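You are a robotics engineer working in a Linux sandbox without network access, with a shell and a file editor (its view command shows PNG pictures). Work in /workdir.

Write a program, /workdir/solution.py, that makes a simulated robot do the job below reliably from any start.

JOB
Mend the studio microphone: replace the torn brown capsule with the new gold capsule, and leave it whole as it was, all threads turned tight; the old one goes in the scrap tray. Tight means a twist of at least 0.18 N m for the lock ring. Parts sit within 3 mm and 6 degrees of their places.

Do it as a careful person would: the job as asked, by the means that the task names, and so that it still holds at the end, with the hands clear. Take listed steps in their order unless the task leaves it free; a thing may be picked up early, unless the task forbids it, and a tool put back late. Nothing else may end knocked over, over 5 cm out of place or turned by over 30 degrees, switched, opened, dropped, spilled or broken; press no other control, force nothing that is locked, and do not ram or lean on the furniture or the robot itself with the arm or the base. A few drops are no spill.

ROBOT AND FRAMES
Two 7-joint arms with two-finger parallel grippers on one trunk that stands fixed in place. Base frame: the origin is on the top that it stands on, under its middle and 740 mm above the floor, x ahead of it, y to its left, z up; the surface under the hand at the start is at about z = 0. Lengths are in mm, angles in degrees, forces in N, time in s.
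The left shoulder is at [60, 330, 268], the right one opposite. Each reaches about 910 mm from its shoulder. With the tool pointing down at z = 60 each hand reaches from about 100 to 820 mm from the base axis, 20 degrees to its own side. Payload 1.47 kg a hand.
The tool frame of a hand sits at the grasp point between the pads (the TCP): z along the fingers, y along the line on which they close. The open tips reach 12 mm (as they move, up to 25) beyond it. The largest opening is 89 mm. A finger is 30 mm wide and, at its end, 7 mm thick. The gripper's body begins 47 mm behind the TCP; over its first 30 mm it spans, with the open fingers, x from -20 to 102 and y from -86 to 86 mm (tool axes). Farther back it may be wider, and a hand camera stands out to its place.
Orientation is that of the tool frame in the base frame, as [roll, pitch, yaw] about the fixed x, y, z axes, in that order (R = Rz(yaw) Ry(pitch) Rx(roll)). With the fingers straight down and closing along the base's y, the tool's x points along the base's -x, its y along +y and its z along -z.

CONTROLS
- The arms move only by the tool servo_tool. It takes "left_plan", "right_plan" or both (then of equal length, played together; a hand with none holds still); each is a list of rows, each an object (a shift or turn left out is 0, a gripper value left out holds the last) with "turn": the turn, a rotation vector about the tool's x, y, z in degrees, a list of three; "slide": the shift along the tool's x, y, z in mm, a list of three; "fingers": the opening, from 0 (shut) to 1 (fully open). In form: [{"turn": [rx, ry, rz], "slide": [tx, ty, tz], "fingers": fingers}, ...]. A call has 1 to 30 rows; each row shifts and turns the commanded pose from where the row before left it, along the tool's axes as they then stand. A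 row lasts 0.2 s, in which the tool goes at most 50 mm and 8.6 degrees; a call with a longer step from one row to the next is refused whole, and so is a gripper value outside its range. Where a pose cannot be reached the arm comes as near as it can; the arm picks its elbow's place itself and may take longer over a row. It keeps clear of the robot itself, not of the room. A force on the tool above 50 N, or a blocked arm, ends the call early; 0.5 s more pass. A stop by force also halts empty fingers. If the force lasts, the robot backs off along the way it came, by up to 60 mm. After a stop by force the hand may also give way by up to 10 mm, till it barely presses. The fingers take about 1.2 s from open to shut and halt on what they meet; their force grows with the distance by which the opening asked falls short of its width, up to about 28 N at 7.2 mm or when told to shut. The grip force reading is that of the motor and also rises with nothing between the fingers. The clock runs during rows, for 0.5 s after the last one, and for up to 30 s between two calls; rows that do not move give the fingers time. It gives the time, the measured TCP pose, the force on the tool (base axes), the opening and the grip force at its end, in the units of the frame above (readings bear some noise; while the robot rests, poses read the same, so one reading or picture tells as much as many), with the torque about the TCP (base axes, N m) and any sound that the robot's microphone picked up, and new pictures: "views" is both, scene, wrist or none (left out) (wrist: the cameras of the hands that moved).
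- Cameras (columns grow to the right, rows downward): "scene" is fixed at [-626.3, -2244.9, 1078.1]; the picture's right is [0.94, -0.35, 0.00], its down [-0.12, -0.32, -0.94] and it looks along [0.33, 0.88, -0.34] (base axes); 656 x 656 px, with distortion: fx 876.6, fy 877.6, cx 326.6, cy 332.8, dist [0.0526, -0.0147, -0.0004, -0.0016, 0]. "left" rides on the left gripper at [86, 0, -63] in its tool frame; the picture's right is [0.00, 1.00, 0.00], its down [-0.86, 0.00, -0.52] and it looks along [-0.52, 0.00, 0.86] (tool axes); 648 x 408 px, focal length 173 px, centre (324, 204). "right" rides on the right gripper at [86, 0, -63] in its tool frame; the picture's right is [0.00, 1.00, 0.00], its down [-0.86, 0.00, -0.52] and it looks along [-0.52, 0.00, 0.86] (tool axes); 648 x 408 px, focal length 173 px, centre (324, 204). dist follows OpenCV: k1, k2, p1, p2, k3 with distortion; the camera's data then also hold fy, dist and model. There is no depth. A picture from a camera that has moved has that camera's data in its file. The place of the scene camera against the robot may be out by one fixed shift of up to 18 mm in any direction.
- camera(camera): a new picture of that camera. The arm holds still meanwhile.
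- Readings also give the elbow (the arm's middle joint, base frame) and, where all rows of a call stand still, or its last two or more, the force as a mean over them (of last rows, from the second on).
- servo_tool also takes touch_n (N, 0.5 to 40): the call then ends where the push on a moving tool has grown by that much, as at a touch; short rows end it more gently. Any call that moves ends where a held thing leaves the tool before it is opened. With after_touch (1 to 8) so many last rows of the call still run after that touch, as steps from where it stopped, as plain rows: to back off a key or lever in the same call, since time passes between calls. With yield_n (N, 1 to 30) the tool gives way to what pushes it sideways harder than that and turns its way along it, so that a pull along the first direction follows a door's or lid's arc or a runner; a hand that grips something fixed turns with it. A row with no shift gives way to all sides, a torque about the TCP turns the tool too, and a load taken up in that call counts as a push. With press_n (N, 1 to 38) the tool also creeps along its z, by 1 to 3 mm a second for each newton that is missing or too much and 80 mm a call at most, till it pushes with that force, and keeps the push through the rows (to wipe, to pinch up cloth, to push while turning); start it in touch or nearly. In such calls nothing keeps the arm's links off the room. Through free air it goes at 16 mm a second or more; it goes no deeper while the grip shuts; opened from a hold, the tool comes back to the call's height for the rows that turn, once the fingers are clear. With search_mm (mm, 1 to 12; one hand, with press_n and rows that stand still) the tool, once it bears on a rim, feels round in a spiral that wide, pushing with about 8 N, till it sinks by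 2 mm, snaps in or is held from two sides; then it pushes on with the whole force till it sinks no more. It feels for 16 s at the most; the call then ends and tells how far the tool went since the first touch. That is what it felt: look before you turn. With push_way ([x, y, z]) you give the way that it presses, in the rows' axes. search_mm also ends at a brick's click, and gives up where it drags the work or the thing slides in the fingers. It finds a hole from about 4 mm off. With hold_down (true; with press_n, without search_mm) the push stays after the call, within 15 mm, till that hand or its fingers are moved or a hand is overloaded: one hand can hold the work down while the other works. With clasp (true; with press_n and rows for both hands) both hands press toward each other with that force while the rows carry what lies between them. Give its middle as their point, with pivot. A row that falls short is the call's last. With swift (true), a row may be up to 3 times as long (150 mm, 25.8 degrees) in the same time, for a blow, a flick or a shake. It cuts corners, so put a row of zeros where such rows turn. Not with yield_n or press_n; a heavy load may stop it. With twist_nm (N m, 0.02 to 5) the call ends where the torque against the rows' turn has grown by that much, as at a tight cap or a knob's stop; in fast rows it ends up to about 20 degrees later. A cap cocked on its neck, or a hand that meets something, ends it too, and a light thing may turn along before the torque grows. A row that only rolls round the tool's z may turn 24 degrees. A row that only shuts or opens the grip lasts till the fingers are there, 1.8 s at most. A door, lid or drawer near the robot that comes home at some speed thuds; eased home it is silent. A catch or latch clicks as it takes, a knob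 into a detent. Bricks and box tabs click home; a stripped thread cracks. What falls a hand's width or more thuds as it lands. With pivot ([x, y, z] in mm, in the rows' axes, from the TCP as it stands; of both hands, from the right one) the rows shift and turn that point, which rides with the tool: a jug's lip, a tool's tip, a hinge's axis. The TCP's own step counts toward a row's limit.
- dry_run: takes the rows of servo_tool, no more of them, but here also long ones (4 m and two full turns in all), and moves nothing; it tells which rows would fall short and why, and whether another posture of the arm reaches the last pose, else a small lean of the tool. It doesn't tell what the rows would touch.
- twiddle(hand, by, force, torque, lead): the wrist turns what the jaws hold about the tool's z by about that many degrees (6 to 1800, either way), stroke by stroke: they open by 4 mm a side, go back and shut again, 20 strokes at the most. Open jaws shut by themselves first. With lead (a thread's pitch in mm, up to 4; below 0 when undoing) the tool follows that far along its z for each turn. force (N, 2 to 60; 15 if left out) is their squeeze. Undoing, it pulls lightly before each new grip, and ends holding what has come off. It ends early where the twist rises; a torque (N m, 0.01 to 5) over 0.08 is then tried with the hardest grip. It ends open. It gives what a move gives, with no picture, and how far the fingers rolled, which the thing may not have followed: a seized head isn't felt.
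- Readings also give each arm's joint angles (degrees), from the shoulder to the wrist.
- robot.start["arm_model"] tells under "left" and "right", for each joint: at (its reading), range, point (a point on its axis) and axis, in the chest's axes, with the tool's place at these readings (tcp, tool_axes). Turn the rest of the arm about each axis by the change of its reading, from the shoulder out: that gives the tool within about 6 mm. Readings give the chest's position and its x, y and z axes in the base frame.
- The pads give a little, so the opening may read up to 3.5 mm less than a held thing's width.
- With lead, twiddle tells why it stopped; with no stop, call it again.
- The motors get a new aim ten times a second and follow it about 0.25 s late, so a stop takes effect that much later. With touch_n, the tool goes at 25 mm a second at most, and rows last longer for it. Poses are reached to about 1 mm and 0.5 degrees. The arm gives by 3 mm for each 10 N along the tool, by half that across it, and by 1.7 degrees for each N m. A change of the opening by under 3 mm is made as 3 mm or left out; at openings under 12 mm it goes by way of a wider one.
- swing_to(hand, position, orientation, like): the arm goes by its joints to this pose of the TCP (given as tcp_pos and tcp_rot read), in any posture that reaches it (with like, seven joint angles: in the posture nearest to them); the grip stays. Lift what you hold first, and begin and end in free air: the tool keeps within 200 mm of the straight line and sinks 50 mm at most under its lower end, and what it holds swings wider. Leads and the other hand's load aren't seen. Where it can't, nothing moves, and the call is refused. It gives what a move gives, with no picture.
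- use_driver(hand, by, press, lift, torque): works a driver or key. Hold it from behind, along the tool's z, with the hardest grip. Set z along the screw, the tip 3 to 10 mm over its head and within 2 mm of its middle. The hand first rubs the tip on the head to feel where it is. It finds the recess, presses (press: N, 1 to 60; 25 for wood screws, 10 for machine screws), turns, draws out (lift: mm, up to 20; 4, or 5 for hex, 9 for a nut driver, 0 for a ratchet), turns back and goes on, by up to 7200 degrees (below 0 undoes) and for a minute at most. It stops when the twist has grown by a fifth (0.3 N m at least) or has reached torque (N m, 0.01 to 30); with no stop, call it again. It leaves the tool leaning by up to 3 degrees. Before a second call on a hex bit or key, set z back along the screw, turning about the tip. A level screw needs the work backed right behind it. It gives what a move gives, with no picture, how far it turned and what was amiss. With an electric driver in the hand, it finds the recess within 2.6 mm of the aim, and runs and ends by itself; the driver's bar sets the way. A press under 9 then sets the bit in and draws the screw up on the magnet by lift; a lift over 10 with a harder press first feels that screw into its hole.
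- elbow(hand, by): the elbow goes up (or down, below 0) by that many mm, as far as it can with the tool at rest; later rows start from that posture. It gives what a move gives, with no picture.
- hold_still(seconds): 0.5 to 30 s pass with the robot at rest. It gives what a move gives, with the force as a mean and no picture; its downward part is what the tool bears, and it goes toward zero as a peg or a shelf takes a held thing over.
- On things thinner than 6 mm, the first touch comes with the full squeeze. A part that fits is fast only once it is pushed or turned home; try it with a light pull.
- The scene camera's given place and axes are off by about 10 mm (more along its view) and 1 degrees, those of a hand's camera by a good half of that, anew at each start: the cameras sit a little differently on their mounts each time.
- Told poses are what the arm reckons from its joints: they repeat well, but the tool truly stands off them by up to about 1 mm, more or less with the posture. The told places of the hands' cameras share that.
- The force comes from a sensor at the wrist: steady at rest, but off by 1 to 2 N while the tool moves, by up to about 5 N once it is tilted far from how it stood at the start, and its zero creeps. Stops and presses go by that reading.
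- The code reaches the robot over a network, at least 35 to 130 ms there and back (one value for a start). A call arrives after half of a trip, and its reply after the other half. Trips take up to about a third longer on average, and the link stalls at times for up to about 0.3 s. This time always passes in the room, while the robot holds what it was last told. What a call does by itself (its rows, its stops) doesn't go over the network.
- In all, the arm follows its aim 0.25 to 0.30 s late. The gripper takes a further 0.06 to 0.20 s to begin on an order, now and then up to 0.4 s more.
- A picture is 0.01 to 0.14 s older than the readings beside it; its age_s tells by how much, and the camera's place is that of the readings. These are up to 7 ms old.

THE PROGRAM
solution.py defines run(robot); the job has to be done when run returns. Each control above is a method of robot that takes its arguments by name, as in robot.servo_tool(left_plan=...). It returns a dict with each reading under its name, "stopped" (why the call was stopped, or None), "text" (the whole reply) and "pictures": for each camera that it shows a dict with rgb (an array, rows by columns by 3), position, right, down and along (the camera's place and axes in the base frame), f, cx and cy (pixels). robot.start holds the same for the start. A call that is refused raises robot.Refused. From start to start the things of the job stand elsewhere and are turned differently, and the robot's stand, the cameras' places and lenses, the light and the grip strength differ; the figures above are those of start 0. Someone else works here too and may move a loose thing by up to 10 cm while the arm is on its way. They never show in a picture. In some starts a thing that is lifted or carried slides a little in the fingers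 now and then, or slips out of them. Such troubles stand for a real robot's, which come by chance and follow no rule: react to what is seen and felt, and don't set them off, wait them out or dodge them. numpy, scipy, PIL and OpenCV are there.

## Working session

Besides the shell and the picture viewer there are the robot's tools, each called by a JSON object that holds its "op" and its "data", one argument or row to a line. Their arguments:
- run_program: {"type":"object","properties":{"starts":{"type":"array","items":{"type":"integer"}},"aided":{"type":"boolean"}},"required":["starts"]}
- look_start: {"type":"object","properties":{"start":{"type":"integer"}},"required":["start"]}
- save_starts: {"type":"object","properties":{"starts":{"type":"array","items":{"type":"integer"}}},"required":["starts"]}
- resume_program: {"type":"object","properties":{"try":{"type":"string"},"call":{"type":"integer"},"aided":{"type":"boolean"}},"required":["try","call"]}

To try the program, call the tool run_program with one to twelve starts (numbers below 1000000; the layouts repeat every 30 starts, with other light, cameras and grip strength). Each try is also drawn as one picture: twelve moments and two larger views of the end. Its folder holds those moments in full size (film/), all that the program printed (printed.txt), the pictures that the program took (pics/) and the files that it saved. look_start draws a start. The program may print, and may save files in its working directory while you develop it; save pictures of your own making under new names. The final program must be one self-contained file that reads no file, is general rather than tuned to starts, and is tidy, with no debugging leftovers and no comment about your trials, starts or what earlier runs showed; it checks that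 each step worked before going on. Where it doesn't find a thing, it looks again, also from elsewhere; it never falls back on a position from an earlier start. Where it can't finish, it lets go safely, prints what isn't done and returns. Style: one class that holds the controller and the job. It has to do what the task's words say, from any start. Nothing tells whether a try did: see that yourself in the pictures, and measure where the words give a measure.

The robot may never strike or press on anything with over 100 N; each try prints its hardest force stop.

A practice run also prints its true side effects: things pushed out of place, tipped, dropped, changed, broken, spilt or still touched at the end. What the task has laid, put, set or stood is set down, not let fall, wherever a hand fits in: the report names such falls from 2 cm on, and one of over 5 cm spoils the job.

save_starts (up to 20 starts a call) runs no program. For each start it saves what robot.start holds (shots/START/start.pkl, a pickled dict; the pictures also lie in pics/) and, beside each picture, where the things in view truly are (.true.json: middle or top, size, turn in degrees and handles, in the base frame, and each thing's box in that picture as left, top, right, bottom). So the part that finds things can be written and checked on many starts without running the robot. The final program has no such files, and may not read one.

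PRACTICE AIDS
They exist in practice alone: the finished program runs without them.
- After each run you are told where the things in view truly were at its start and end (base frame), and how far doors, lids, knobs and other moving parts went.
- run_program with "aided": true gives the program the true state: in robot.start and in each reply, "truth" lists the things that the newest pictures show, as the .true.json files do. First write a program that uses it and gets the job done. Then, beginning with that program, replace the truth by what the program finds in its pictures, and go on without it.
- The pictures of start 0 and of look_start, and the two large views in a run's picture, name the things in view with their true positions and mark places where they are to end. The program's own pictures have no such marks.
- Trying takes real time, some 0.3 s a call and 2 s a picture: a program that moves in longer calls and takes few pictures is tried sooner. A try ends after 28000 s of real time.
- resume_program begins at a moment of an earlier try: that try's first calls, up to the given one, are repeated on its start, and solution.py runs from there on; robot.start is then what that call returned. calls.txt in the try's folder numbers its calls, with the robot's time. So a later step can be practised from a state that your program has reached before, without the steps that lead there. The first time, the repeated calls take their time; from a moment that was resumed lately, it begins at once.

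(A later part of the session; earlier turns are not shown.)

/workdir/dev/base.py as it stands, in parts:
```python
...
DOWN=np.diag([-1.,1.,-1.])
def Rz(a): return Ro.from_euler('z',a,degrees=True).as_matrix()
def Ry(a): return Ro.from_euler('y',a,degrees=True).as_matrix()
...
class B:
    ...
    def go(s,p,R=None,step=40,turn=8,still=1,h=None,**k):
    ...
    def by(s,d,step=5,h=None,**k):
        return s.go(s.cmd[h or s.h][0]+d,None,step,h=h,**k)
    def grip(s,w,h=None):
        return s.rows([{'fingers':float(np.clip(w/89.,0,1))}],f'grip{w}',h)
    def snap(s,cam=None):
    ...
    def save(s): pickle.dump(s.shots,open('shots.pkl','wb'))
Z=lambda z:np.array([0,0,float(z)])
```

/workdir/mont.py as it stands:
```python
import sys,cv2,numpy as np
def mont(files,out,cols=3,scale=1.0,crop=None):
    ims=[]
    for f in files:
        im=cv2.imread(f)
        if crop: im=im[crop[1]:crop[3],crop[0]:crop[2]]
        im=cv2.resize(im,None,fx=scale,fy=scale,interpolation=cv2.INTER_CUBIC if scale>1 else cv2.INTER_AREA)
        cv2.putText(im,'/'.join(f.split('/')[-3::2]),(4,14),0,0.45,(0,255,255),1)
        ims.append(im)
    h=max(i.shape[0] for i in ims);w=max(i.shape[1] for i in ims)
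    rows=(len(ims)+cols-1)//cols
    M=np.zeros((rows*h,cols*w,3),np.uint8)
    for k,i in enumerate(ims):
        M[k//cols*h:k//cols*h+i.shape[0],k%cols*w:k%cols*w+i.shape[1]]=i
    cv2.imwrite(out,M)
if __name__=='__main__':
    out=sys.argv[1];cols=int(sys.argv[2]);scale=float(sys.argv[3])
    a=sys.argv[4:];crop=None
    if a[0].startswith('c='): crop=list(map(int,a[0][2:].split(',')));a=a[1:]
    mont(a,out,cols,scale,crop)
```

{"op": "resume_program", "data": {
  "try": "runs/007_start8",
  "call": 75,
  "aided": true
}}

```text
start 8: the program ran to its end; ended at 127 s after 20 calls; force stops 0; side effects: mic ring is still touched; picture: runs/008_start8/film.png
truly, at the start (base frame, mm): head basket middle [305.0, 80.0, 185.0], turned -90.0 degrees; windscreen middle [305.0, 80.0, 199.0], turned -90.0 degrees; new gold capsule middle [325.0, 210.0, 44.0], turned -90.0 degrees; lock ring middle [305.0, 80.0, 151.0], turned -90.0 degrees; mic scrap top [380.0, -110.0, 16.0], turned -90.0 degrees; microphone leaflet middle [577.0, 280.0, 133.0], turned -87.0 degrees; studio microphone middle [305.0, 80.0, 90.0], turned -90.0 degrees; scrap tray middle [380.0, -110.0, 23.0], turned -90.0 degrees; microphone board middle [305.0, 80.0, 16.0], turned -90.0 degrees
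truly, at the end (base frame, mm): head basket middle [305.0, 80.0, 185.0], turned -90.0 degrees; windscreen middle [215.0, -130.0, 49.0], turned -89.0 degrees; new gold capsule middle [325.0, 210.0, 44.0], turned -90.0 degrees; lock ring middle [305.0, 79.0, 170.0], turned -33.0 degrees; studio microphone middle [305.0, 80.0, 90.0], turned -90.0 degrees; microphone board middle [305.0, 80.0, 16.0], turned -90.0 degrees; scrap tray middle [380.0, -110.0, 23.0], turned -90.0 degrees; microphone leaflet middle [577.0, 280.0, 133.0], turned -87.0 degrees
.3  0.  -0.1] r=[ -0.2  -0.2 179.7] F=[-0.1, 0.1, 0.3] M=[-0.01, 0.0, 0.0] w=57.7 g=27.2 q7=60.6
t t=107.0 r p=[305.1  80.1 179. ] e=[ 0.1  0.2 -0.1] r=[ -0.1  -0.2 -90.4] F=[0.0, -0.2, 0.4] M=[0.01, 0.0, 0.03] w=57.7 g=27.3 q7=-28.6
go t=108.6 r p=[305.1  80.1 179.1] e=[ 0.1  0.2 -3. ] r=[ -0.1  -0.2 -90.5] F=[1.6, 2.6, -6.0] M=[0.05, -0.07, 0.03] w=57.7 g=27.4 q7=-28.5
     T head basket [305.0, 80.0, 185.0] [49.0, 49.0, 66.0] -90.0 0 [152.0, 218.0]
     T windscreen [215.0, -130.0, 49.0] [58.0, 58.0, 73.0] -89.0 0 [12.0, 85.0]
     T new gold capsule [325.0, 210.0, 44.0] [28.0, 8.0, 43.0] -90.0 0 [22.0, 65.0]
     T lock ring [305.0, 80.0, 156.0] [58.0, 58.0, 16.0] 146.0 0 [148.0, 164.0]
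     T studio microphone [305.0, 80.0, 90.0] [120.0, 120.0, 156.0] -90.0 0 [12.0, 168.0]
     T scrap tray [380.0, -110.0, 23.0] [100.0, 85.0, 22.0] -90.0 0 [12.0, 34.0]
go t=110.2 r p=[305.1  80.1 179. ] e=[ 0.1  0.2 -0.1] r=[ -0.2  -0.2 -90.5] F=[-0.2, -0.2, 0.1] M=[-0.02, -0.01, 0.03] w=57.7 g=27.5 q7=-28.5
t t=112.5 r p=[305.2  80.  179.5] e=[ 0.2  0.1 -0.1] r=[-0.2  0.1 -0.5] F=[-0.1, -0.1, 0.5] M=[-0.01, -0.01, 0.03] w=57.7 g=26.8 q7=-118.1
go t=114.1 r p=[305.2  80.  179.5] e=[ 0.2  0.1 -3.1] r=[-0.1  0.2 -0.6] F=[1.6, 2.8, -6.1] M=[0.03, -0.05, 0.02] w=57.7 g=27.2 q7=-118.1
     T lock ring [305.0, 80.0, 157.0] [58.0, 58.0, 16.0] -124.0 0 [149.0, 165.0]
go t=115.7 r p=[305.2  80.  179.5] e=[ 0.2  0.1 -0.1] r=[-0.1  0.2 -0.5] F=[0.0, -0.1, 0.0] M=[-0.02, 0.03, 0.02] w=57.7 g=27.6 q7=-118.1
grip66 t=116.7 r p=[305.2  80.1 179.6] e=[0.2 0.2 0. ] r=[-0.1  0.2 -0.1] F=[0.1, 0.0, 0.1] M=[0.0, 0.01, 0.0] w=66.9 g=0.1 q7=-118.6
back t=119.3 r p=[305.5  79.4 179.7] e=[ 0.5 -0.5  0.1] r=[ -0.1  -0.3 179.5] F=[0.3, 0.2, 0.2] M=[-0.02, 0.02, -0.01] w=66.9 g=0.1 q7=60.9
grip0 t=121.3 r p=[305.4  79.9 179.8] e=[ 0.4 -0.   0.2] r=[ -0.1  -0.3 179.6] F=[-0.2, 0.0, 0.4] M=[0.01, -0.03, -0.01] w=57.7 g=26.9 q7=60.9
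t t=123.5 r p=[305.5  80.  180.3] e=[0.5 0.1 0.2] r=[ -0.2  -0.2 -90.6] F=[-0.2, -0.1, 0.5] M=[-0.02, -0.03, 0.0] w=57.7 g=27.5 q7=-28.3
go t=125.1 r p=[305.2  79.7 183.5] e=[ 0.2 -0.2  0.4] r=[ -0.2  -0.1 -90.1] F=[0.0, 0.2, -0.3] M=[-0.03, 0.0, 0.0] w=57.7 g=27.2 q7=-28.9
     T lock ring [305.0, 79.0, 160.0] [58.0, 58.0, 16.0] -33.0 0 [152.0, 168.0]
go t=127.2 r p=[305.   79.4 193.8] e=[-0.  -0.5  0.7] r=[ -0.2  -0.1 -90.1] F=[0.0, 0.2, -0.3] M=[-0.03, 0.0, -0.01] w=57.7 g=27.1 q7=-29.3
     T lock ring [305.0, 79.0, 170.0] [58.0, 58.0, 16.0] -33.0 0 [162.0, 178.0]
```

```bash
cd /workdir; tail -1 runs/008_start8/calls.txt; cat > dev/e6.py <<'E'
def run(robot):
    b=B(robot); M=np.array([305,80,0.])
    try:
        b.go(M+Z(270),step=10); b.snap('scene')
        S=M+[-90,-110,0]
        b.go(S+Z(270),DOWN)
        b.go(S+Z(50)); b.by(Z(-20),step=2,touch_n=3,still=0); b.snap()
        b.grip(70); b.go(S+Z(270))
        b.go(M+Z(250)); b.snap(); b.snap('scene')
        b.go(M+Z(203),step=20); b.grip(0)
        for i in range(3): b.by(Z(3),step=1.5,still=2)
        b.go(M+Z(290),step=15); b.snap(); b.snap('scene')
        S=M+[0,-130,0]
        b.go(S+Z(290)); b.go(S+Z(75)); b.by(Z(-20),step=2,touch_n=3,still=0); b.snap()
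        b.grip(60); b.go(S+Z(270))
        b.go(M+Z(250)); b.snap(); b.snap('scene')
    finally: b.save()
E
cat dev/base.py dev/e6.py > solution.py
```

```text
95 127.3 s camera
```

{"op": "resume_program", "data": {
  "try": "runs/008_start8",
  "call": 95,
  "aided": true
}}

```text
start 8: the program ran to its end; ended at 162 s after 28 calls; force stops 0; side effects: none; picture: runs/009_start8/film.png
truly, at the start (base frame, mm): head basket middle [305.0, 80.0, 185.0], turned -90.0 degrees; windscreen middle [305.0, 80.0, 199.0], turned -90.0 degrees; new gold capsule middle [325.0, 210.0, 44.0], turned -90.0 degrees; lock ring middle [305.0, 80.0, 151.0], turned -90.0 degrees; mic scrap top [380.0, -110.0, 16.0], turned -90.0 degrees; microphone leaflet middle [577.0, 280.0, 133.0], turned -87.0 degrees; studio microphone middle [305.0, 80.0, 90.0], turned -90.0 degrees; scrap tray middle [380.0, -110.0, 23.0], turned -90.0 degrees; microphone board middle [305.0, 80.0, 16.0], turned -90.0 degrees
truly, at the end (base frame, mm): inner screen middle [305.0, 80.0, 180.0], turned -90.0 degrees; head basket middle [306.0, -51.0, 45.0], turned -90.0 degrees; windscreen middle [215.0, -130.0, 49.0], turned -89.0 degrees; new gold capsule middle [325.0, 210.0, 44.0], turned -90.0 degrees; lock ring middle [216.0, -29.0, 20.0], turned 51.0 degrees; mic scrap top [380.0, -110.0, 16.0], turned -90.0 degrees; studio microphone middle [305.0, 80.0, 90.0], turned -90.0 degrees; microphone board middle [305.0, 80.0, 16.0], turned -90.0 degrees; scrap tray middle [380.0, -110.0, 23.0], turned -90.0 degrees; microphone leaflet middle [577.0, 280.0, 133.0], turned -87.0 degrees
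as much as was asked; the 
     T lock ring [216.0, -29.0, 20.0] [58.0, 58.0, 16.0] 51.0 0 [12.0, 28.0]
grip70 t=137.9 r p=[215.8 -28.7  43.1] e=[ 0.   0.  -0.1] r=[ 0.1  0.1 -0.4] F=[-0.1, 0.3, 0.4] M=[-0.06, -0.02, 0.0] w=70.0 g=0.1 q7=-118.2
go t=139.9 r p=[213.4 -30.4 269.9] e=[-1.6 -0.4 -0.1] r=[ 0.1  0.  -0.4] F=[-0.1, 0.2, 0.1] M=[-0.03, -0.02, 0.0] w=70.0 g=0.0 q7=-122.8
go t=141.5 r p=[303.6  79.8 249.7] e=[-1.4 -0.2 -0.3] r=[-0.  -0.1 -0.3] F=[0.0, 0.0, 0.2] M=[0.0, -0.01, 0.0] w=70.0 g=0.1 q7=-120.3
go t=143.0 r p=[303.6  79.2 203.2] e=[-1.4 -0.8  0.2] r=[ 0.1 -0.1 -0.3] F=[-0.3, 0.0, 0.2] M=[0.0, -0.06, 0.0] w=70.0 g=0.2 q7=-119.8
grip0 t=145.2 r p=[303.6  79.1 203.3] e=[-1.4 -0.9  0.3] r=[ 0.1 -0.1 -0.3] F=[-0.3, 0.1, 0.7] M=[-0.03, -0.02, 0.0] w=41.7 g=26.7 q7=-119.8
go t=146.6 r p=[304.   79.4 205.7] e=[-1.  -0.6 -0.3] r=[ 0.1 -0.1 -0.3] F=[-0.2, 0.0, 0.0] M=[-0.01, -0.03, 0.0] w=41.7 g=27.2 q7=-119.8
go t=148.0 r p=[303.5  80.  209.3] e=[-1.5 -0.   0.3] r=[ 0.1 -0.2 -0.3] F=[0.1, 0.0, -0.2] M=[0.0, 0.01, 0.0] w=41.7 g=26.8 q7=-119.8
go t=149.4 r p=[303.4  79.9 212. ] e=[-1.6 -0.1  0. ] r=[ 0.1 -0.2 -0.3] F=[0.1, -0.2, -0.1] M=[0.03, 0.01, 0.0] w=41.7 g=26.7 q7=-119.8
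go t=151.4 r p=[303.5  79.2 290.4] e=[-1.5 -0.8  0.4] r=[ 0.1 -0.2 -0.3] F=[-0.1, 0.2, -0.2] M=[-0.03, -0.02, 0.0] w=41.7 g=27.0 q7=-120.5
     T inner screen [305.0, 80.0, 180.0] [37.0, 37.0, 56.0] -90.0 0 [152.0, 208.0]
     T head basket [305.0, 79.0, 272.0] [49.0, 49.0, 66.0] -90.0 0 [239.0, 305.0]
go t=153.2 r p=[303.7 -50.6 290. ] e=[-1.3 -0.6  0. ] r=[ 0.1 -0.1 -0.3] F=[0.0, 0.1, -0.2] M=[-0.01, 0.01, -0.01] w=41.7 g=26.2 q7=-133.3
go t=155.2 r p=[304.4 -51.2  75.8] e=[-0.6 -1.2  0.8] r=[ 0.1 -0.2 -0.3] F=[0.0, 0.1, -0.2] M=[-0.02, 0.0, 0.0] w=41.7 g=26.7 q7=-131.4
go t=157.4 r p=[304.6 -50.9  63.3] e=[0. 0. 0.] r=[-0.  -0.1 -0.3] F=[-0.3, -0.2, 0.8] M=[-0.02, 0.0, 0.01] w=41.7 g=27.3 q7=-130.9 STOP stopped in row 8 (right hand): the force on the tool changed by as much as was asked; the 
     T head basket [306.0, -51.0, 45.0] [49.0, 49.0, 66.0] -90.0 0 [12.0, 78.0]
grip60 t=158.6 r p=[304.6 -50.9  63.2] e=[ 0.   0.  -0.1] r=[-0.  -0.1 -0.3] F=[0.1, -0.1, 0.3] M=[0.01, 0.01, 0.0] w=59.6 g=0.1 q7=-130.9
go t=160.7 r p=[304.7 -49.8 269.8] e=[-0.3  0.2 -0.2] r=[ 0.1 -0.2 -0.3] F=[-0.1, 0.2, 0.2] M=[-0.03, -0.02, 0.0] w=59.6 g=0.0 q7=-133.4
go t=162.3 r p=[304.   80.8 250.1] e=[-1.   0.8  0.1] r=[-0.  -0.1 -0.3] F=[-0.3, 0.0, 0.4] M=[0.0, -0.04, 0.0] w=59.6 g=0.0 q7=-120.2
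```

```bash
cd /workdir; tail -1 runs/009_start8/calls.txt; cat > dev/e7.py <<'E'
def run(robot):
    b=B(robot); M=np.array([305,80,0.])
    try:
        b.go(M+Z(200),DOWN,step=20); b.grip(0)
        for i in range(3): b.by(Z(3),step=1.5,still=2)
        b.go(M+Z(290),step=15); b.snap(); b.snap('scene')
        S=M+[-95,-20,0]
        b.go(S+Z(290)); b.go(S+Z(75),Rz(-20)@DOWN); b.by(Z(-20),step=2,touch_n=3,still=0); b.snap()
        b.grip(55); b.go(S+Z(270),DOWN)
        b.go(M+Z(240)); b.snap(); b.snap('scene')
        b.go(M+Z(200),step=20); b.snap(); b.grip(0); b.snap()
        for i in range(8): 
            r=b.by(Z(4),step=1,still=2); b.snap('scene')
        b.go(M+Z(250),step=10); b.snap(); b.snap('scene')
    finally: b.save()
E
cat dev/base.py dev/e7.py > solution.py
```

```text
123 162.4 s camera
```

{"op": "resume_program", "data": {
  "try": "runs/009_start8",
  "call": 123,
  "aided": true
}}

```text
start 8: the program ran to its end; ended at 204 s after 40 calls; force stops 0; side effects: mic worn is still touched; picture: runs/010_start8/film.png
truly, at the start (base frame, mm): head basket middle [305.0, 80.0, 185.0], turned -90.0 degrees; windscreen middle [305.0, 80.0, 199.0], turned -90.0 degrees; new gold capsule middle [325.0, 210.0, 44.0], turned -90.0 degrees; lock ring middle [305.0, 80.0, 151.0], turned -90.0 degrees; mic scrap top [380.0, -110.0, 16.0], turned -90.0 degrees; microphone leaflet middle [577.0, 280.0, 133.0], turned -87.0 degrees; studio microphone middle [305.0, 80.0, 90.0], turned -90.0 degrees; scrap tray middle [380.0, -110.0, 23.0], turned -90.0 degrees; microphone board middle [305.0, 80.0, 16.0], turned -90.0 degrees
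truly, at the end (base frame, mm): inner screen middle [210.0, 60.0, 40.0], turned -110.0 degrees; head basket middle [307.0, -50.0, 45.0], turned -90.0 degrees; windscreen middle [215.0, -130.0, 49.0], turned -89.0 degrees; new gold capsule middle [325.0, 210.0, 44.0], turned -90.0 degrees; lock ring middle [216.0, -29.0, 20.0], turned 57.0 degrees; torn brown capsule middle [305.0, 80.0, 230.0], turned -90.0 degrees; mic scrap top [380.0, -110.0, 16.0], turned -90.0 degrees; studio microphone middle [305.0, 80.0, 90.0], turned -90.0 degrees; microphone board middle [305.0, 80.0, 16.0], turned -90.0 degrees; scrap tray middle [380.0, -110.0, 23.0], turned -90.0 degrees; microphone leaflet middle [577.0, 280.0, 133.0], turned -87.0 degrees
.3 -0.7  0.2] r=[ 0.2  0.3 -0.2] F=[-0.3, 0.0, 0.2] M=[0.0, -0.04, 0.0] w=54.9 g=0.1 q7=-120.8
go t=185.4 r p=[305.5  79.5 199.9] e=[ 0.5 -0.5 -0.1] r=[ 0.2  0.3 -0.2] F=[-0.1, 0.0, 0.1] M=[0.0, -0.01, 0.0] w=54.9 g=0.0 q7=-120.1
grip0 t=187.1 r p=[305.5  79.6 200.2] e=[ 0.5 -0.4  0.2] r=[ 0.2  0.3 -0.2] F=[0.2, 0.7, 0.5] M=[-0.03, 0.01, 0.0] w=27.7 g=27.2 q7=-120.1
go t=189.0 r p=[305.5  79.5 200.2] e=[ 0.5 -0.5 -3.8] r=[ 0.2  0.3 -0.3] F=[2.2, 3.8, -7.6] M=[0.06, -0.04, -0.04] w=27.7 g=27.7 q7=-120.1
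go t=190.8 r p=[305.   79.  200.2] e=[ 0.  -1.  -7.8] r=[ 0.2  0.5 -0.3] F=[1.7, 4.1, -13.3] M=[0.2, -0.04, -0.04] w=27.7 g=27.5 q7=-120.3
     T torn brown capsule [304.0, 79.0, 181.0] [28.0, 8.0, 43.0] -90.0 0 [160.0, 203.0]
     T studio microphone [305.0, 79.0, 90.0] [120.0, 120.0, 156.0] -90.0 0 [12.0, 169.0]
go t=192.7 r p=[305.7  79.3 212.1] e=[ 0.7 -0.7  0.1] r=[ 0.2  0.3 -0.2] F=[0.1, 0.1, -0.1] M=[-0.01, 0.01, 0.0] w=27.7 g=28.1 q7=-120.4
    | heard: pop
     T torn brown capsule [305.0, 79.0, 193.0] [28.0, 8.0, 43.0] -90.0 1 [171.0, 214.0]
     T studio microphone [305.0, 80.0, 90.0] [120.0, 120.0, 156.0] -90.0 0 [12.0, 168.0]
go t=194.6 r p=[305.7  79.2 215.7] e=[ 0.7 -0.8 -0.3] r=[ 0.2  0.3 -0.3] F=[0.1, 0.1, 0.1] M=[-0.02, 0.02, 0.0] w=27.7 g=27.9 q7=-120.4
     T torn brown capsule [305.0, 79.0, 196.0] [28.0, 8.0, 43.0] -90.0 1 [174.0, 218.0]
go t=196.5 r p=[306.1  79.2 219.9] e=[ 1.1 -0.8 -0.1] r=[ 0.2  0.3 -0.3] F=[0.0, 0.2, 0.0] M=[-0.02, 0.0, 0.0] w=27.7 g=27.8 q7=-120.5
     T torn brown capsule [305.0, 79.0, 200.0] [28.0, 8.0, 43.0] -90.0 1 [179.0, 222.0]
go t=198.3 r p=[305.9  79.3 223.7] e=[ 0.9 -0.7 -0.3] r=[ 0.2  0.3 -0.3] F=[0.1, -0.1, -0.1] M=[0.01, 0.02, 0.0] w=27.7 g=28.0 q7=-120.6
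     T torn brown capsule [305.0, 79.0, 204.0] [28.0, 8.0, 43.0] -90.0 1 [182.0, 226.0]
go t=200.2 r p=[306.1  79.2 228. ] e=[ 1.1 -0.8  0. ] r=[ 0.2  0.3 -0.3] F=[0.3, -0.1, 0.0] M=[0.01, 0.04, 0.0] w=27.7 g=28.1 q7=-120.6
     T torn brown capsule [305.0, 79.0, 209.0] [28.0, 8.0, 43.0] -90.0 1 [187.0, 230.0]
go t=202.1 r p=[306.   79.3 231.9] e=[ 1.  -0.7 -0.1] r=[ 0.2  0.3 -0.3] F=[0.1, 0.1, 0.0] M=[0.0, 0.02, 0.0] w=27.7 g=27.9 q7=-120.7
     T torn brown capsule [305.0, 79.0, 212.0] [28.0, 8.0, 43.0] -90.0 1 [191.0, 234.0]
go t=203.4 r p=[306.1  79.6 249.8] e=[ 1.1 -0.4 -0.2] r=[ 0.2  0.3 -0.3] F=[-0.1, 0.0, -0.1] M=[0.0, -0.02, -0.01] w=27.7 g=28.2 q7=-120.8
     T torn brown capsule [305.0, 80.0, 230.0] [28.0, 8.0, 43.0] -90.0 1 [209.0, 252.0]
```

```bash
cd /workdir; head -16 runs/010_start8/printed.txt | cut -c1-200; ls runs/010_start8/pics | grep png | tr '\n' ' '; R=runs/010_start8/pics; python3 mont.py v/a.png 3 2 c=170,80,480,340 $(ls $R/*right.png | tail -6);  python3 mont.py v/b.png 4 4 c=430,250,550,460 $(ls runs/009_start8/pics/*scene.png | tail -1) $(ls $R/*scene.png | tail -11 | sed -n '1p;2p;11p')
```

```text
go t=165.5 r p=[305.1  79.1 200.1] e=[ 0.1 -0.9  0.1] r=[-0.  -0.1  0. ] F=[-0.1, 0.0, 0.2] M=[-0.01, -0.03, 0.0] w=59.6 g=0.1 q7=-120.1
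grip0 t=166.9 r p=[304.9  79.4 200.2] e=[-0.1 -0.6  0.2] r=[ 0.1 -0.1  0. ] F=[-0.1, 0.2, 0.5] M=[-0.03, -0.03, 0.0] w=36.7 g=27.5 q7=-120.0
go t=168.3 r p=[304.8  79.4 202.9] e=[-0.2 -0.6 -0.1] r=[-0.  -0.1  0. ] F=[0.0, 0.3, 0.1] M=[-0.05, 0.0, 0.0] w=36.7 g=27.8 q7=-120.1
go t=169.7 r p=[305.   79.6 206.2] e=[-0.  -0.4  0.2] r=[-0.  -0.1  0. ] F=[0.1, 0.1, -0.1] M=[-0.01, 0.01, 0.0] w=36.7 g=27.9 q7=-120.1
go t=171.2 r p=[304.7  79.3 209.2] e=[-0.3 -0.7  0.2] r=[-0.  -0.1  0. ] F=[-0.2, 0.1, -0.2] M=[-0.02, -0.03, 0.0] w=36.7 g=28.0 q7=-120.2
go t=173.2 r p=[305.   79.1 290.2] e=[-0.  -0.9  0.2] r=[-0.  -0.1  0. ] F=[-0.2, 0.1, -0.1] M=[-0.02, -0.03, 0.0] w=36.7 g=28.1 q7=-121.0
     T inner screen [305.0, 79.0, 270.0] [37.0, 37.0, 56.0] -90.0 0 [242.0, 298.0]
     T head basket [307.0, -50.0, 45.0] [49.0, 49.0, 66.0] -90.0 0 [12.0, 78.0]
     T windscreen [215.0, -130.0, 49.0] [58.0, 58.0, 73.0] -89.0 0 [12.0, 85.0]
     T new gold capsule [325.0, 210.0, 44.0] [28.0, 8.0, 43.0] -90.0 0 [22.0, 65.0]
     T lock ring [216.0, -29.0, 20.0] [58.0, 58.0, 16.0] 57.0 0 [12.0, 28.0]
     T torn brown capsule [305.0, 80.0, 181.0] [28.0, 8.0, 43.0] -90.0 0 [159.0, 202.0]
     T studio microphone [305.0, 80.0, 90.0] [120.0, 120.0, 156.0] -90.0 0 [12.0, 168.0]
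     T scrap tray [380.0, -110.0, 23.0] [100.0, 85.0, 22.0] -90.0 0 [12.0, 34.0]
go t=174.7 r p=[209.8  59.8 289.8] e=[-0.2 -0.2 -0.2] r=[-0.  -0.1  0. ] F=[0.0, 0.1, 0.0] M=[-0.01, 0.0, -0.01] w=36.7 g=27.4 q7=-114.9
go t=176.7 r p=[209.5  60.   74.8] e=[-0.5 -0.  -0.2] r=[  0.1  -0.2 -20. ] F=[-0.1, 0.2, 0.2] M=[-0.02, -0.02, 0.0] w=36.7 g=27.9 q7=-87.8
156_scene.png 164_right.png 165_scene.png 169_right.png 174_right.png 175_scene.png 177_right.png 179_right.png 181_scene.png 183_scene.png 185_scene.png 187_scene.png 189_scene.png 191_scene.png 193_scene.png 195_scene.png 197_right.png 198_scene.png 
```

View /workdir/v/a.png

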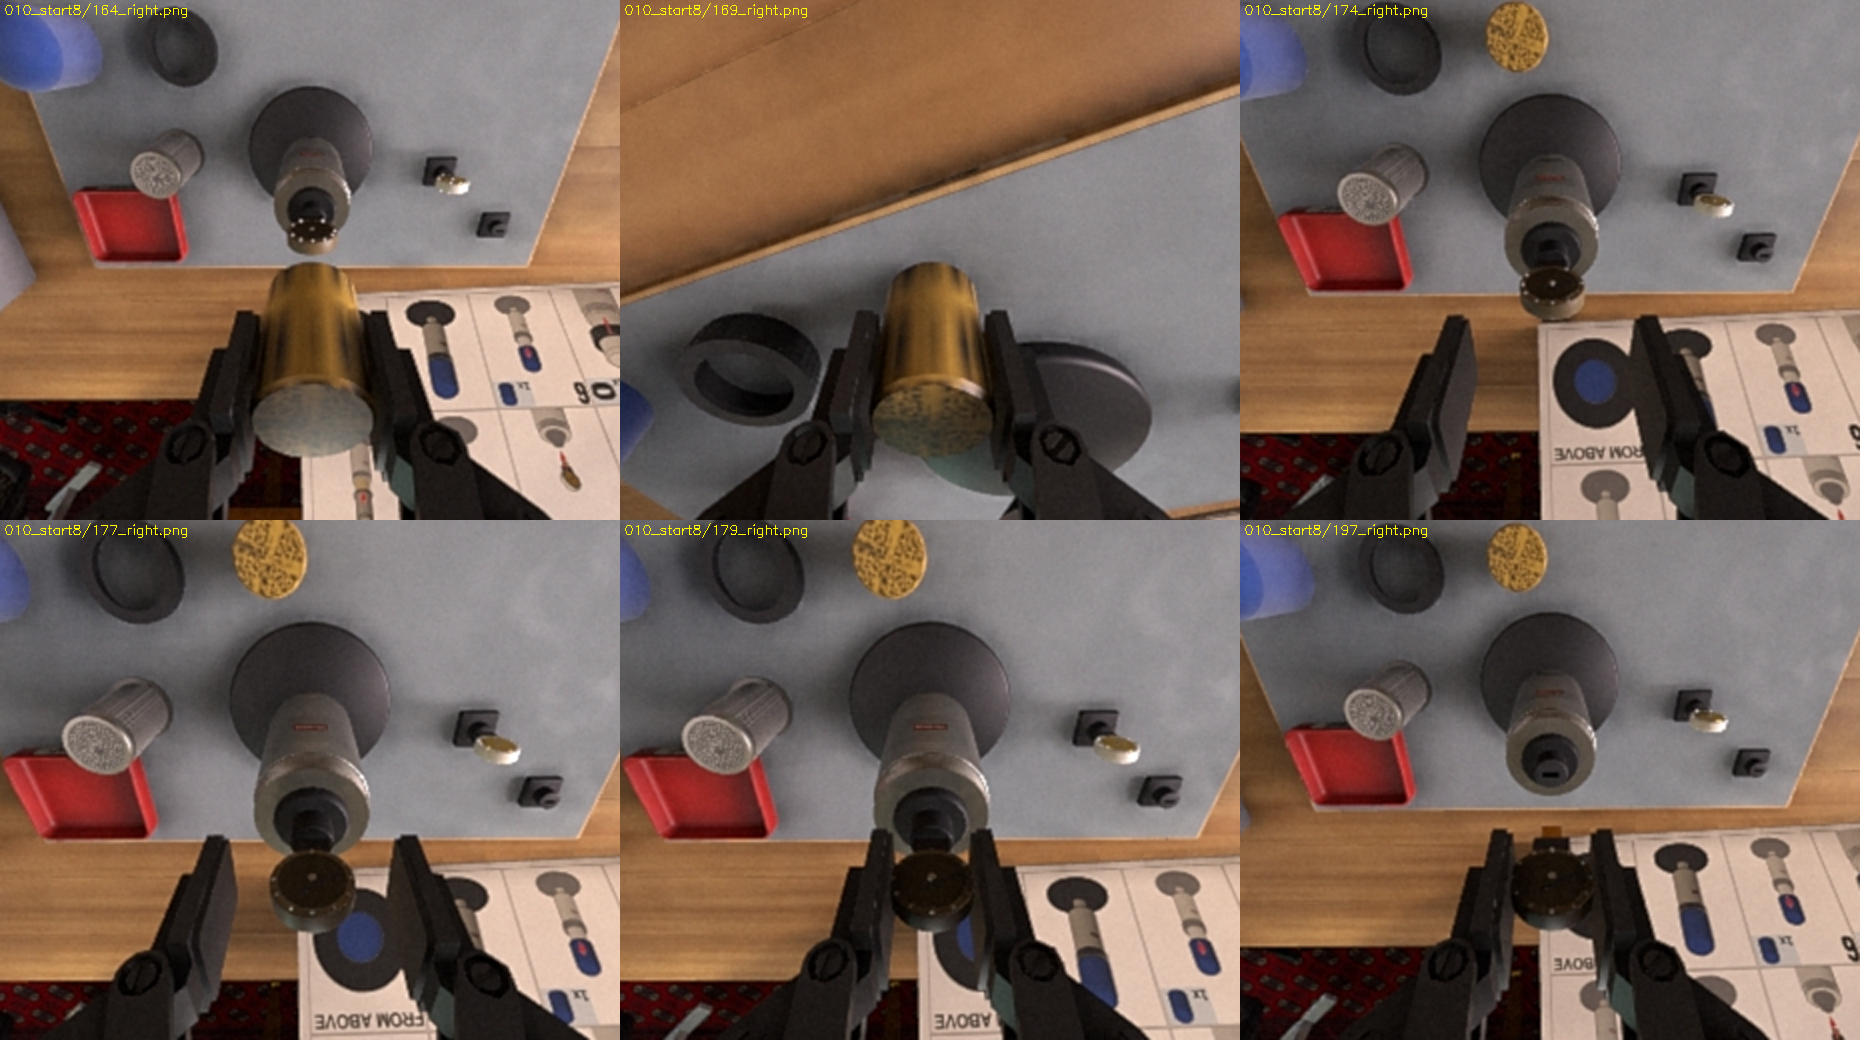

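View /workdir/v/b.png

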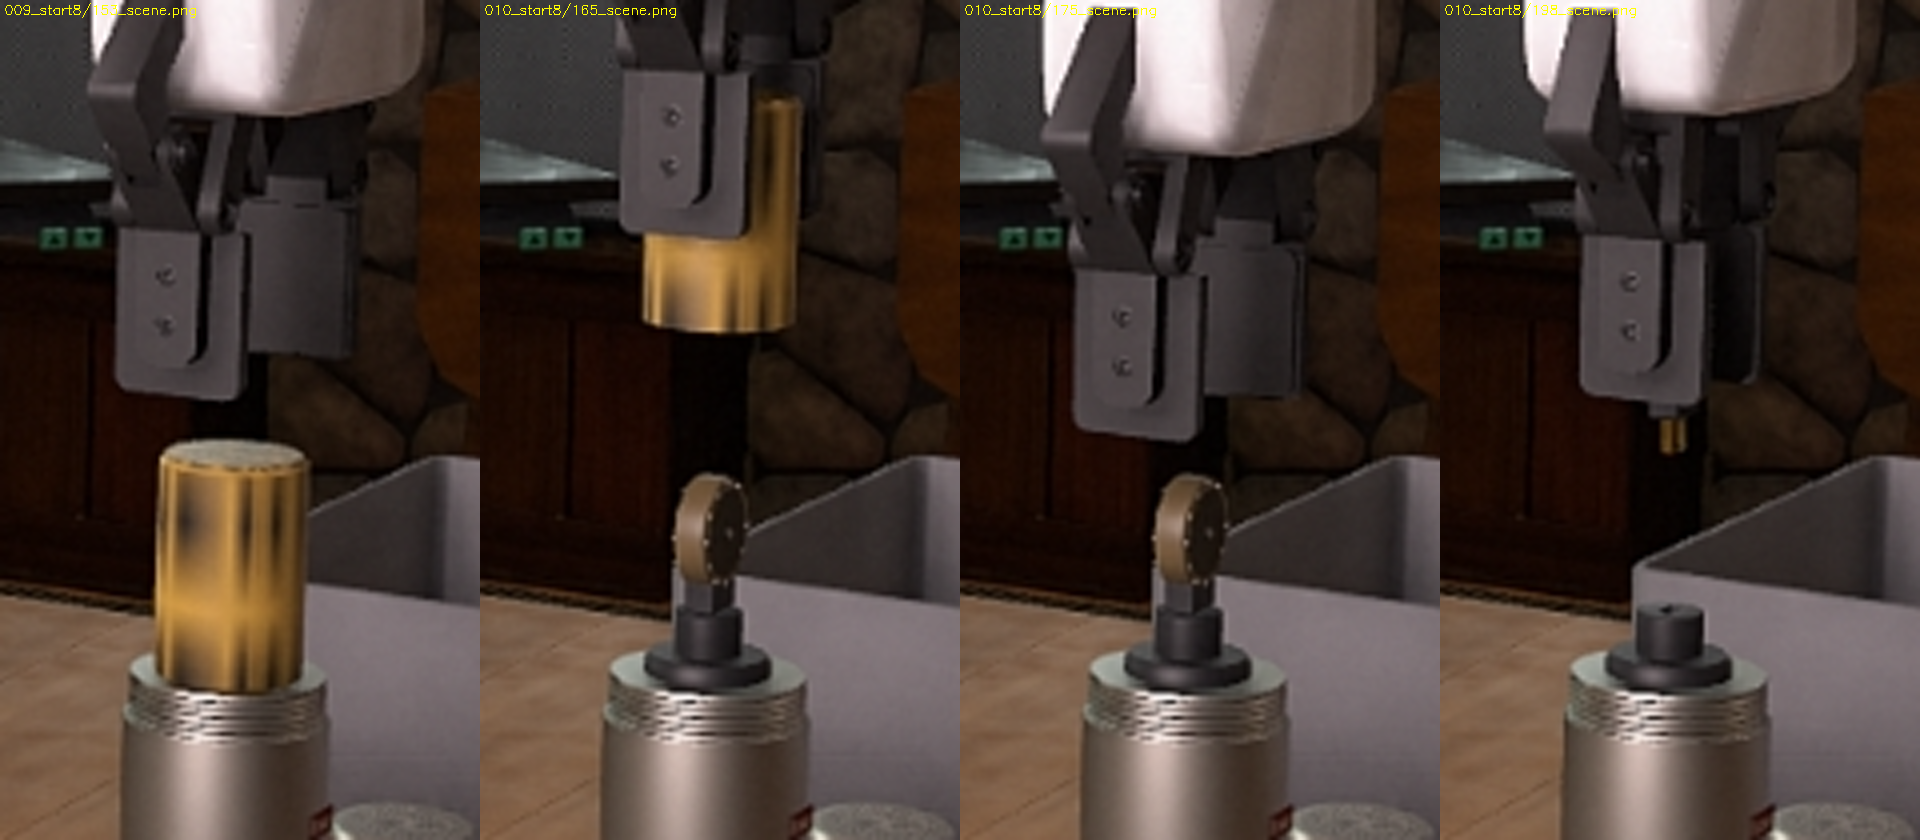

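```bash
cd /workdir; tail -1 runs/010_start8/calls.txt; cat > dev/e8.py <<'E'
def run(robot):
    b=B(robot); M=np.array([305,80,0.])
    try:
        T=M+[75,-190,0]
        R=Ry(45)@DOWN
        b.go(T+[25,0,250],DOWN)
        b.go(T+[25,0,150],R)
        b.go(T+[15,0,60],R); b.by(Z(-25),step=2,touch_n=2,still=0); b.snap(); b.snap('scene')
        b.grip(36); b.snap()
        b.go(T+[25,0,150],R); b.go(T+[0,0,270],DOWN); b.grip(50)
        C=M+[20,130,0]
        b.go(C+Z(270)); b.go(C+Z(120)); b.snap()
        b.go(C+Z(63),step=20); b.snap(); b.grip(0)
        for i in range(5): 
            r=b.by(Z(3),step=1,still=2)
        b.snap()
        b.go(C+Z(250),step=30); b.go(M+Z(250)); b.go(M+Z(214),step=10); b.snap(); b.snap('scene')
        for i in range(12):
            r=b.by(Z(-2),step=1,still=2)
            if r['right_ft_force'][2]>25: break
        b.snap(); b.snap('scene')
    finally: b.save()
E
cat dev/base.py dev/e8.py > solution.py
```

```text
163 203.5 s camera
```

{"op": "resume_program", "data": {
  "try": "runs/010_start8",
  "call": 163,
  "aided": true
}}

```text
start 8: the program ran to its end; ended at 256 s after 42 calls; force stops 0; side effects: mic capsule is still touched; picture: runs/011_start8/film.png
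truly, at the start (base frame, mm): head basket middle [305.0, 80.0, 185.0], turned -90.0 degrees; windscreen middle [305.0, 80.0, 199.0], turned -90.0 degrees; new gold capsule middle [325.0, 210.0, 44.0], turned -90.0 degrees; lock ring middle [305.0, 80.0, 151.0], turned -90.0 degrees; mic scrap top [380.0, -110.0, 16.0], turned -90.0 degrees; microphone leaflet middle [577.0, 280.0, 133.0], turned -87.0 degrees; studio microphone middle [305.0, 80.0, 90.0], turned -90.0 degrees; scrap tray middle [380.0, -110.0, 23.0], turned -90.0 degrees; microphone board middle [305.0, 80.0, 16.0], turned -90.0 degrees
truly, at the end (base frame, mm): inner screen middle [210.0, 60.0, 40.0], turned -110.0 degrees; head basket middle [307.0, -50.0, 45.0], turned -90.0 degrees; windscreen middle [215.0, -130.0, 49.0], turned -89.0 degrees; new gold capsule middle [305.0, 81.0, 182.0], turned -90.0 degrees; lock ring middle [216.0, -29.0, 20.0], turned 57.0 degrees; torn brown capsule middle [382.0, -110.0, 20.0], turned -89.0 degrees; mic scrap top [380.0, -110.0, 16.0], turned -90.0 degrees; studio microphone middle [305.0, 80.0, 90.0], turned -90.0 degrees; microphone board middle [305.0, 80.0, 16.0], turned -90.0 degrees; scrap tray middle [380.0, -110.0, 23.0], turned -90.0 degrees; microphone leaflet middle [577.0, 280.0, 133.0], turned -87.0 degrees
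 0.1 -0.2] F=[0.2, 0.2, 0.0] M=[-0.02, 0.02, 0.0] w=27.7 g=28.2 q7=-107.4
go t=232.8 r p=[326.3 210.2  77.8] e=[ 1.3  0.2 -0.2] r=[ 0.1  0.1 -0.2] F=[0.0, 0.1, -0.1] M=[-0.01, 0.0, -0.01] w=27.7 g=27.7 q7=-107.5
     T new gold capsule [325.0, 210.0, 58.0] [28.0, 8.0, 43.0] -90.0 0 [37.0, 80.0]
go t=234.9 r p=[326.  211.  250.4] e=[1.  1.  0.4] r=[ 0.1  0.1 -0.2] F=[0.1, 0.2, 0.0] M=[-0.03, 0.01, 0.0] w=27.7 g=28.3 q7=-109.9
go t=237.3 r p=[305.7  81.  249.7] e=[ 0.7  1.  -0.3] r=[ 0.1  0.1 -0.2] F=[0.1, 0.4, 0.1] M=[-0.06, 0.01, -0.01] w=27.7 g=27.8 q7=-120.4
go t=238.9 r p=[305.4  81.8 214.3] e=[0.4 1.8 0.3] r=[ 0.1  0.1 -0.2] F=[0.0, 0.1, 0.1] M=[-0.01, -0.01, 0.0] w=27.7 g=27.5 q7=-119.9
     T new gold capsule [304.0, 81.0, 196.0] [28.0, 8.0, 43.0] -90.0 5 [173.0, 218.0]
go t=240.5 r p=[305.7  81.8 211.8] e=[ 0.7  1.8 -0.2] r=[ 0.1  0.1 -0.2] F=[0.0, 0.3, 0.2] M=[-0.04, -0.01, 0.0] w=27.7 g=28.1 q7=-119.8
go t=241.9 r p=[305.4  81.8 209.9] e=[ 0.4  1.8 -0.1] r=[ 0.1  0.1 -0.2] F=[0.1, 0.2, 0.2] M=[-0.04, 0.01, 0.0] w=27.7 g=27.9 q7=-119.8
go t=243.3 r p=[306.2  81.5 207.8] e=[ 1.2  1.5 -0.2] r=[ 0.1  0.1 -0.2] F=[0.1, 0.2, 0.0] M=[-0.03, 0.01, 0.01] w=27.7 g=28.5 q7=-119.8
go t=244.7 r p=[306.2  81.5 205.6] e=[ 1.2  1.5 -0.4] r=[ 0.1  0.1 -0.2] F=[0.1, 0.4, 0.1] M=[0.01, 0.0, 0.01] w=27.7 g=28.0 q7=-119.8
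go t=246.1 r p=[306.2  81.5 204.5] e=[1.2 1.5 0.5] r=[ 0.1  0.1 -0.2] F=[0.1, 0.2, 0.0] M=[-0.02, 0.01, 0.0] w=27.7 g=27.9 q7=-119.8
go t=247.5 r p=[306.3  81.2 202.3] e=[1.3 1.2 0.3] r=[ 0.1  0.1 -0.2] F=[0.3, -0.5, -0.1] M=[0.02, -0.01, 0.0] w=27.7 g=27.7 q7=-119.7
go t=248.9 r p=[306.5  81.4 201.2] e=[1.5 1.4 1.2] r=[ 0.2  0.  -0.2] F=[0.0, -0.9, 2.8] M=[0.04, 0.01, 0.0] w=27.7 g=27.7 q7=-119.8
go t=250.3 r p=[306.6  81.4 201. ] e=[1.6 1.4 3. ] r=[ 0.2  0.  -0.2] F=[-0.8, -2.6, 6.6] M=[0.0, 0.05, 0.0] w=27.7 g=27.5 q7=-119.8
go t=251.7 r p=[306.5  81.2 200.5] e=[1.5 1.2 4.5] r=[ 0.3 -0.1 -0.2] F=[0.0, -1.9, 8.7] M=[0.01, 0.04, 0.01] w=27.7 g=27.9 q7=-119.8
go t=253.1 r p=[306.8  81.4 200.3] e=[1.8 1.4 6.3] r=[ 0.2 -0.1 -0.3] F=[-0.6, -5.0, 11.7] M=[-0.09, 0.07, 0.01] w=27.7 g=28.2 q7=-119.6
go t=254.5 r p=[306.8  81.4 200.2] e=[1.8 1.4 8.2] r=[ 0.3 -0.1 -0.2] F=[-1.3, -5.0, 14.8] M=[-0.07, 0.12, 0.01] w=27.7 g=27.8 q7=-119.7
go t=255.9 r p=[307.   81.5 200. ] e=[ 2.   1.5 10. ] r=[ 0.3 -0.2 -0.2] F=[-2.4, -6.0, 18.0] M=[-0.11, 0.07, 0.01] w=27.7 g=28.0 q7=-119.7
     T new gold capsule [305.0, 81.0, 182.0] [28.0, 8.0, 43.0] -90.0 4 [159.0, 204.0]
```

```bash
cd /workdir; cut -c1-190 runs/011_start8/printed.txt
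```

```text
go t=205.7 r p=[ 405.3 -110.7  250.5] e=[ 0.3 -0.7  0.5] r=[-0.2 -0.1 -0. ] F=[0.0, 0.2, 0.0] M=[-0.02, -0.01, 0.0] w=27.7 g=27.6 q7=-148.2
go t=207.7 r p=[ 405.5 -110.6  150.3] e=[ 0.5 -0.6  0.3] r=[-0.  45.   0.2] F=[-0.3, -0.7, -0.7] M=[0.06, 0.02, -0.06] w=27.7 g=28.0 q7=-161.1
go t=209.1 r p=[ 395.1 -110.2   60. ] e=[ 0.1 -0.2 -0. ] r=[ 0.  44.9  0.2] F=[-0.3, -0.9, -0.6] M=[0.07, 0.01, -0.08] w=27.7 g=28.0 q7=-164.3
go t=211.6 r p=[ 395.5 -110.4   45. ] e=[0. 0. 0.] r=[ 0.  44.9  0.2] F=[-0.4, -0.5, -0.8] M=[0.04, 0.02, -0.04] w=27.7 g=27.9 q7=-164.6 STOP stopped in row 10 (right hand): the force on the
     T inner screen [210.0, 60.0, 40.0] [37.0, 37.0, 56.0] -110.0 0 [12.0, 68.0]
     T head basket [307.0, -50.0, 45.0] [49.0, 49.0, 66.0] -90.0 0 [12.0, 78.0]
     T windscreen [215.0, -130.0, 49.0] [58.0, 58.0, 73.0] -89.0 0 [12.0, 85.0]
     T new gold capsule [325.0, 210.0, 44.0] [28.0, 8.0, 43.0] -90.0 0 [22.0, 65.0]
     T lock ring [216.0, -29.0, 20.0] [58.0, 58.0, 16.0] 57.0 0 [12.0, 28.0]
     T torn brown capsule [381.0, -110.0, 32.0] [28.0, 8.0, 43.0] -89.0 47 [14.0, 49.0]
     T scrap tray [380.0, -110.0, 23.0] [100.0, 85.0, 22.0] -90.0 0 [12.0, 34.0]
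     T studio microphone [305.0, 80.0, 90.0] [120.0, 120.0, 156.0] -90.0 0 [12.0, 168.0]
grip36 t=213.0 r p=[ 395.5 -110.4   45.1] e=[0.  0.  0.1] r=[ 0.  44.9  0.2] F=[-0.2, -0.6, -0.6] M=[0.04, 0.03, -0.04] w=36.1 g=0.0 q7=-164.6
     T torn brown capsule [382.0, -110.0, 20.0] [28.0, 8.0, 43.0] -89.0 90 [16.0, 24.0]
go t=214.4 r p=[ 405.  -110.4  150.2] e=[-0.  -0.4  0.2] r=[-0.3 45.  -0.6] F=[-0.3, -0.5, -0.5] M=[0.04, 0.01, -0.04] w=36.1 g=0.0 q7=-160.6
go t=216.4 r p=[ 379.6 -109.4  270.3] e=[-0.4  0.6  0.3] r=[ 0.1  0.  -0.2] F=[0.0, 0.1, 0.3] M=[-0.01, 0.0, 0.0] w=36.1 g=0.1 q7=-147.0
grip50 t=217.7 r p=[ 379.7 -109.3  270.3] e=[-0.3  0.7  0.3] r=[ 0.1  0.1 -0.2] F=[0.2, 0.1, 0.3] M=[-0.02, 0.03, 0.0] w=50.1 g=0.1 q7=-147.0
go t=220.3 r p=[325.7 211.1 269.7] e=[ 0.7  1.1 -0.3] r=[ 0.1  0.1 -0.2] F=[0.3, 0.2, 0.5] M=[-0.03, 0.03, 0.01] w=50.1 g=0.1 q7=-110.8
go t=221.9 r p=[326.  210.1 118.9] e=[ 1.   0.1 -1.1] r=[ 0.1  0.1 -0.2] F=[0.2, 0.3, 0.4] M=[-0.04, 0.03, 0.01] w=50.1 g=0.0 q7=-108.5
go t=223.3 r p=[326.7 210.2  61.9] e=[ 1.7  0.2 -1.1] r=[ 0.1  0.1 -0.2] F=[-0.2, 0.1, 0.4] M=[-0.02, -0.03, 0.0] w=50.1 g=0.0 q7=-107.2
grip0 t=224.8 r p=[326.6 210.2  63. ] e=[ 1.6  0.2 -0. ] r=[ 0.1  0.1 -0.2] F=[-0.1, 0.2, 0.3] M=[-0.02, -0.02, 0.0] w=27.7 g=28.2 q7=-107.2
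go t=226.4 r p=[326.7 210.2  66. ] e=[ 1.7  0.2 -0. ] r=[ 0.1  0.1 -0.2] F=[-0.1, 0.1, 0.0] M=[-0.03, -0.02, 0.0] w=27.7 g=27.9 q7=-107.3
go t=228.0 r p=[326.4 210.3  68.6] e=[ 1.4  0.3 -0.4] r=[ 0.1  0.1 -0.2] F=[0.0, -0.1, -0.2] M=[-0.05, -0.01, 0.0] w=27.7 g=28.2 q7=-107.3
go t=229.6 r p=[326.2 210.2  71.8] e=[ 1.2  0.2 -0.2] r=[ 0.1  0.1 -0.2] F=[0.1, 0.2, 0.0] M=[-0.03, 0.01, 0.0] w=27.7 g=28.1 q7=-107.4
go t=231.2 r p=[326.5 210.3  74.9] e=[ 1.5  0.3 -0.1] r=[ 0.1  0.1 -0.2] F=[0.2, 0.2, 0.0] M=[-0.02, 0.02, 0.0] w=27.7 g=28.2 q7=-107.4
go t=232.8 r p=[326.3 210.2  77.8] e=[ 1.3  0.2 -0.2] r=[ 0.1  0.1 -0.2] F=[0.0, 0.1, -0.1] M=[-0.01, 0.0, -0.01] w=27.7 g=27.7 q7=-107.5
     T new gold capsule [325.0, 210.0, 58.0] [28.0, 8.0, 43.0] -90.0 0 [37.0, 80.0]
go t=234.9 r p=[326.  211.  250.4] e=[1.  1.  0.4] r=[ 0.1  0.1 -0.2] F=[0.1, 0.2, 0.0] M=[-0.03, 0.01, 0.0] w=27.7 g=28.3 q7=-109.9
go t=237.3 r p=[305.7  81.  249.7] e=[ 0.7  1.  -0.3] r=[ 0.1  0.1 -0.2] F=[0.1, 0.4, 0.1] M=[-0.06, 0.01, -0.01] w=27.7 g=27.8 q7=-120.4
go t=238.9 r p=[305.4  81.8 214.3] e=[0.4 1.8 0.3] r=[ 0.1  0.1 -0.2] F=[0.0, 0.1, 0.1] M=[-0.01, -0.01, 0.0] w=27.7 g=27.5 q7=-119.9
     T new gold capsule [304.0, 81.0, 196.0] [28.0, 8.0, 43.0] -90.0 5 [173.0, 218.0]
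go t=240.5 r p=[305.7  81.8 211.8] e=[ 0.7  1.8 -0.2] r=[ 0.1  0.1 -0.2] F=[0.0, 0.3, 0.2] M=[-0.04, -0.01, 0.0] w=27.7 g=28.1 q7=-119.8
go t=241.9 r p=[305.4  81.8 209.9] e=[ 0.4  1.8 -0.1] r=[ 0.1  0.1 -0.2] F=[0.1, 0.2, 0.2] M=[-0.04, 0.01, 0.0] w=27.7 g=27.9 q7=-119.8
go t=243.3 r p=[306.2  81.5 207.8] e=[ 1.2  1.5 -0.2] r=[ 0.1  0.1 -0.2] F=[0.1, 0.2, 0.0] M=[-0.03, 0.01, 0.01] w=27.7 g=28.5 q7=-119.8
go t=244.7 r p=[306.2  81.5 205.6] e=[ 1.2  1.5 -0.4] r=[ 0.1  0.1 -0.2] F=[0.1, 0.4, 0.1] M=[0.01, 0.0, 0.01] w=27.7 g=28.0 q7=-119.8
go t=246.1 r p=[306.2  81.5 204.5] e=[1.2 1.5 0.5] r=[ 0.1  0.1 -0.2] F=[0.1, 0.2, 0.0] M=[-0.02, 0.01, 0.0] w=27.7 g=27.9 q7=-119.8
go t=247.5 r p=[306.3  81.2 202.3] e=[1.3 1.2 0.3] r=[ 0.1  0.1 -0.2] F=[0.3, -0.5, -0.1] M=[0.02, -0.01, 0.0] w=27.7 g=27.7 q7=-119.7
go t=248.9 r p=[306.5  81.4 201.2] e=[1.5 1.4 1.2] r=[ 0.2  0.  -0.2] F=[0.0, -0.9, 2.8] M=[0.04, 0.01, 0.0] w=27.7 g=27.7 q7=-119.8
go t=250.3 r p=[306.6  81.4 201. ] e=[1.6 1.4 3. ] r=[ 0.2  0.  -0.2] F=[-0.8, -2.6, 6.6] M=[0.0, 0.05, 0.0] w=27.7 g=27.5 q7=-119.8
go t=251.7 r p=[306.5  81.2 200.5] e=[1.5 1.2 4.5] r=[ 0.3 -0.1 -0.2] F=[0.0, -1.9, 8.7] M=[0.01, 0.04, 0.01] w=27.7 g=27.9 q7=-119.8
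go t=253.1 r p=[306.8  81.4 200.3] e=[1.8 1.4 6.3] r=[ 0.2 -0.1 -0.3] F=[-0.6, -5.0, 11.7] M=[-0.09, 0.07, 0.01] w=27.7 g=28.2 q7=-119.6
go t=254.5 r p=[306.8  81.4 200.2] e=[1.8 1.4 8.2] r=[ 0.3 -0.1 -0.2] F=[-1.3, -5.0, 14.8] M=[-0.07, 0.12, 0.01] w=27.7 g=27.8 q7=-119.7
go t=255.9 r p=[307.   81.5 200. ] e=[ 2.   1.5 10. ] r=[ 0.3 -0.2 -0.2] F=[-2.4, -6.0, 18.0] M=[-0.11, 0.07, 0.01] w=27.7 g=28.0 q7=-119.7
     T new gold capsule [305.0, 81.0, 182.0] [28.0, 8.0, 43.0] -90.0 4 [159.0, 204.0]
```

```bash
cd /workdir; tail -1 runs/011_start8/calls.txt; R=runs/011_start8/pics; python3 mont.py v/a.png 4 4 c=265,170,385,320 $(ls $R/*right.png | tail -4);  python3 mont.py v/b.png 4 5 c=440,290,540,440 $(ls $R/*scene.png | tail -2); python3 -c "
import cv2,numpy as np
a=cv2.imread('v/a.png');b=cv2.imread('v/b.png')[:,:a.shape[1]]
cv2.imwrite('v/a.png',np.vstack([a,b]))"; cat > dev/e9.py <<'E'
def run(robot):
    b=B(robot); M=np.array([305,80,0.])
    try:
        for i in range(4):
            r=b.by(Z(-3),step=1,still=2); b.snap('scene')
        b.by(Z(22),step=2,still=2); b.snap('scene')
        b.grip(36); b.snap('scene')
        b.grip(0)
        r=b.by(Z(3),step=1,still=2); b.snap('scene')
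    finally: b.save()
E
cat dev/base.py dev/e9.py > solution.py
```

```text
205 256.1 s camera
```

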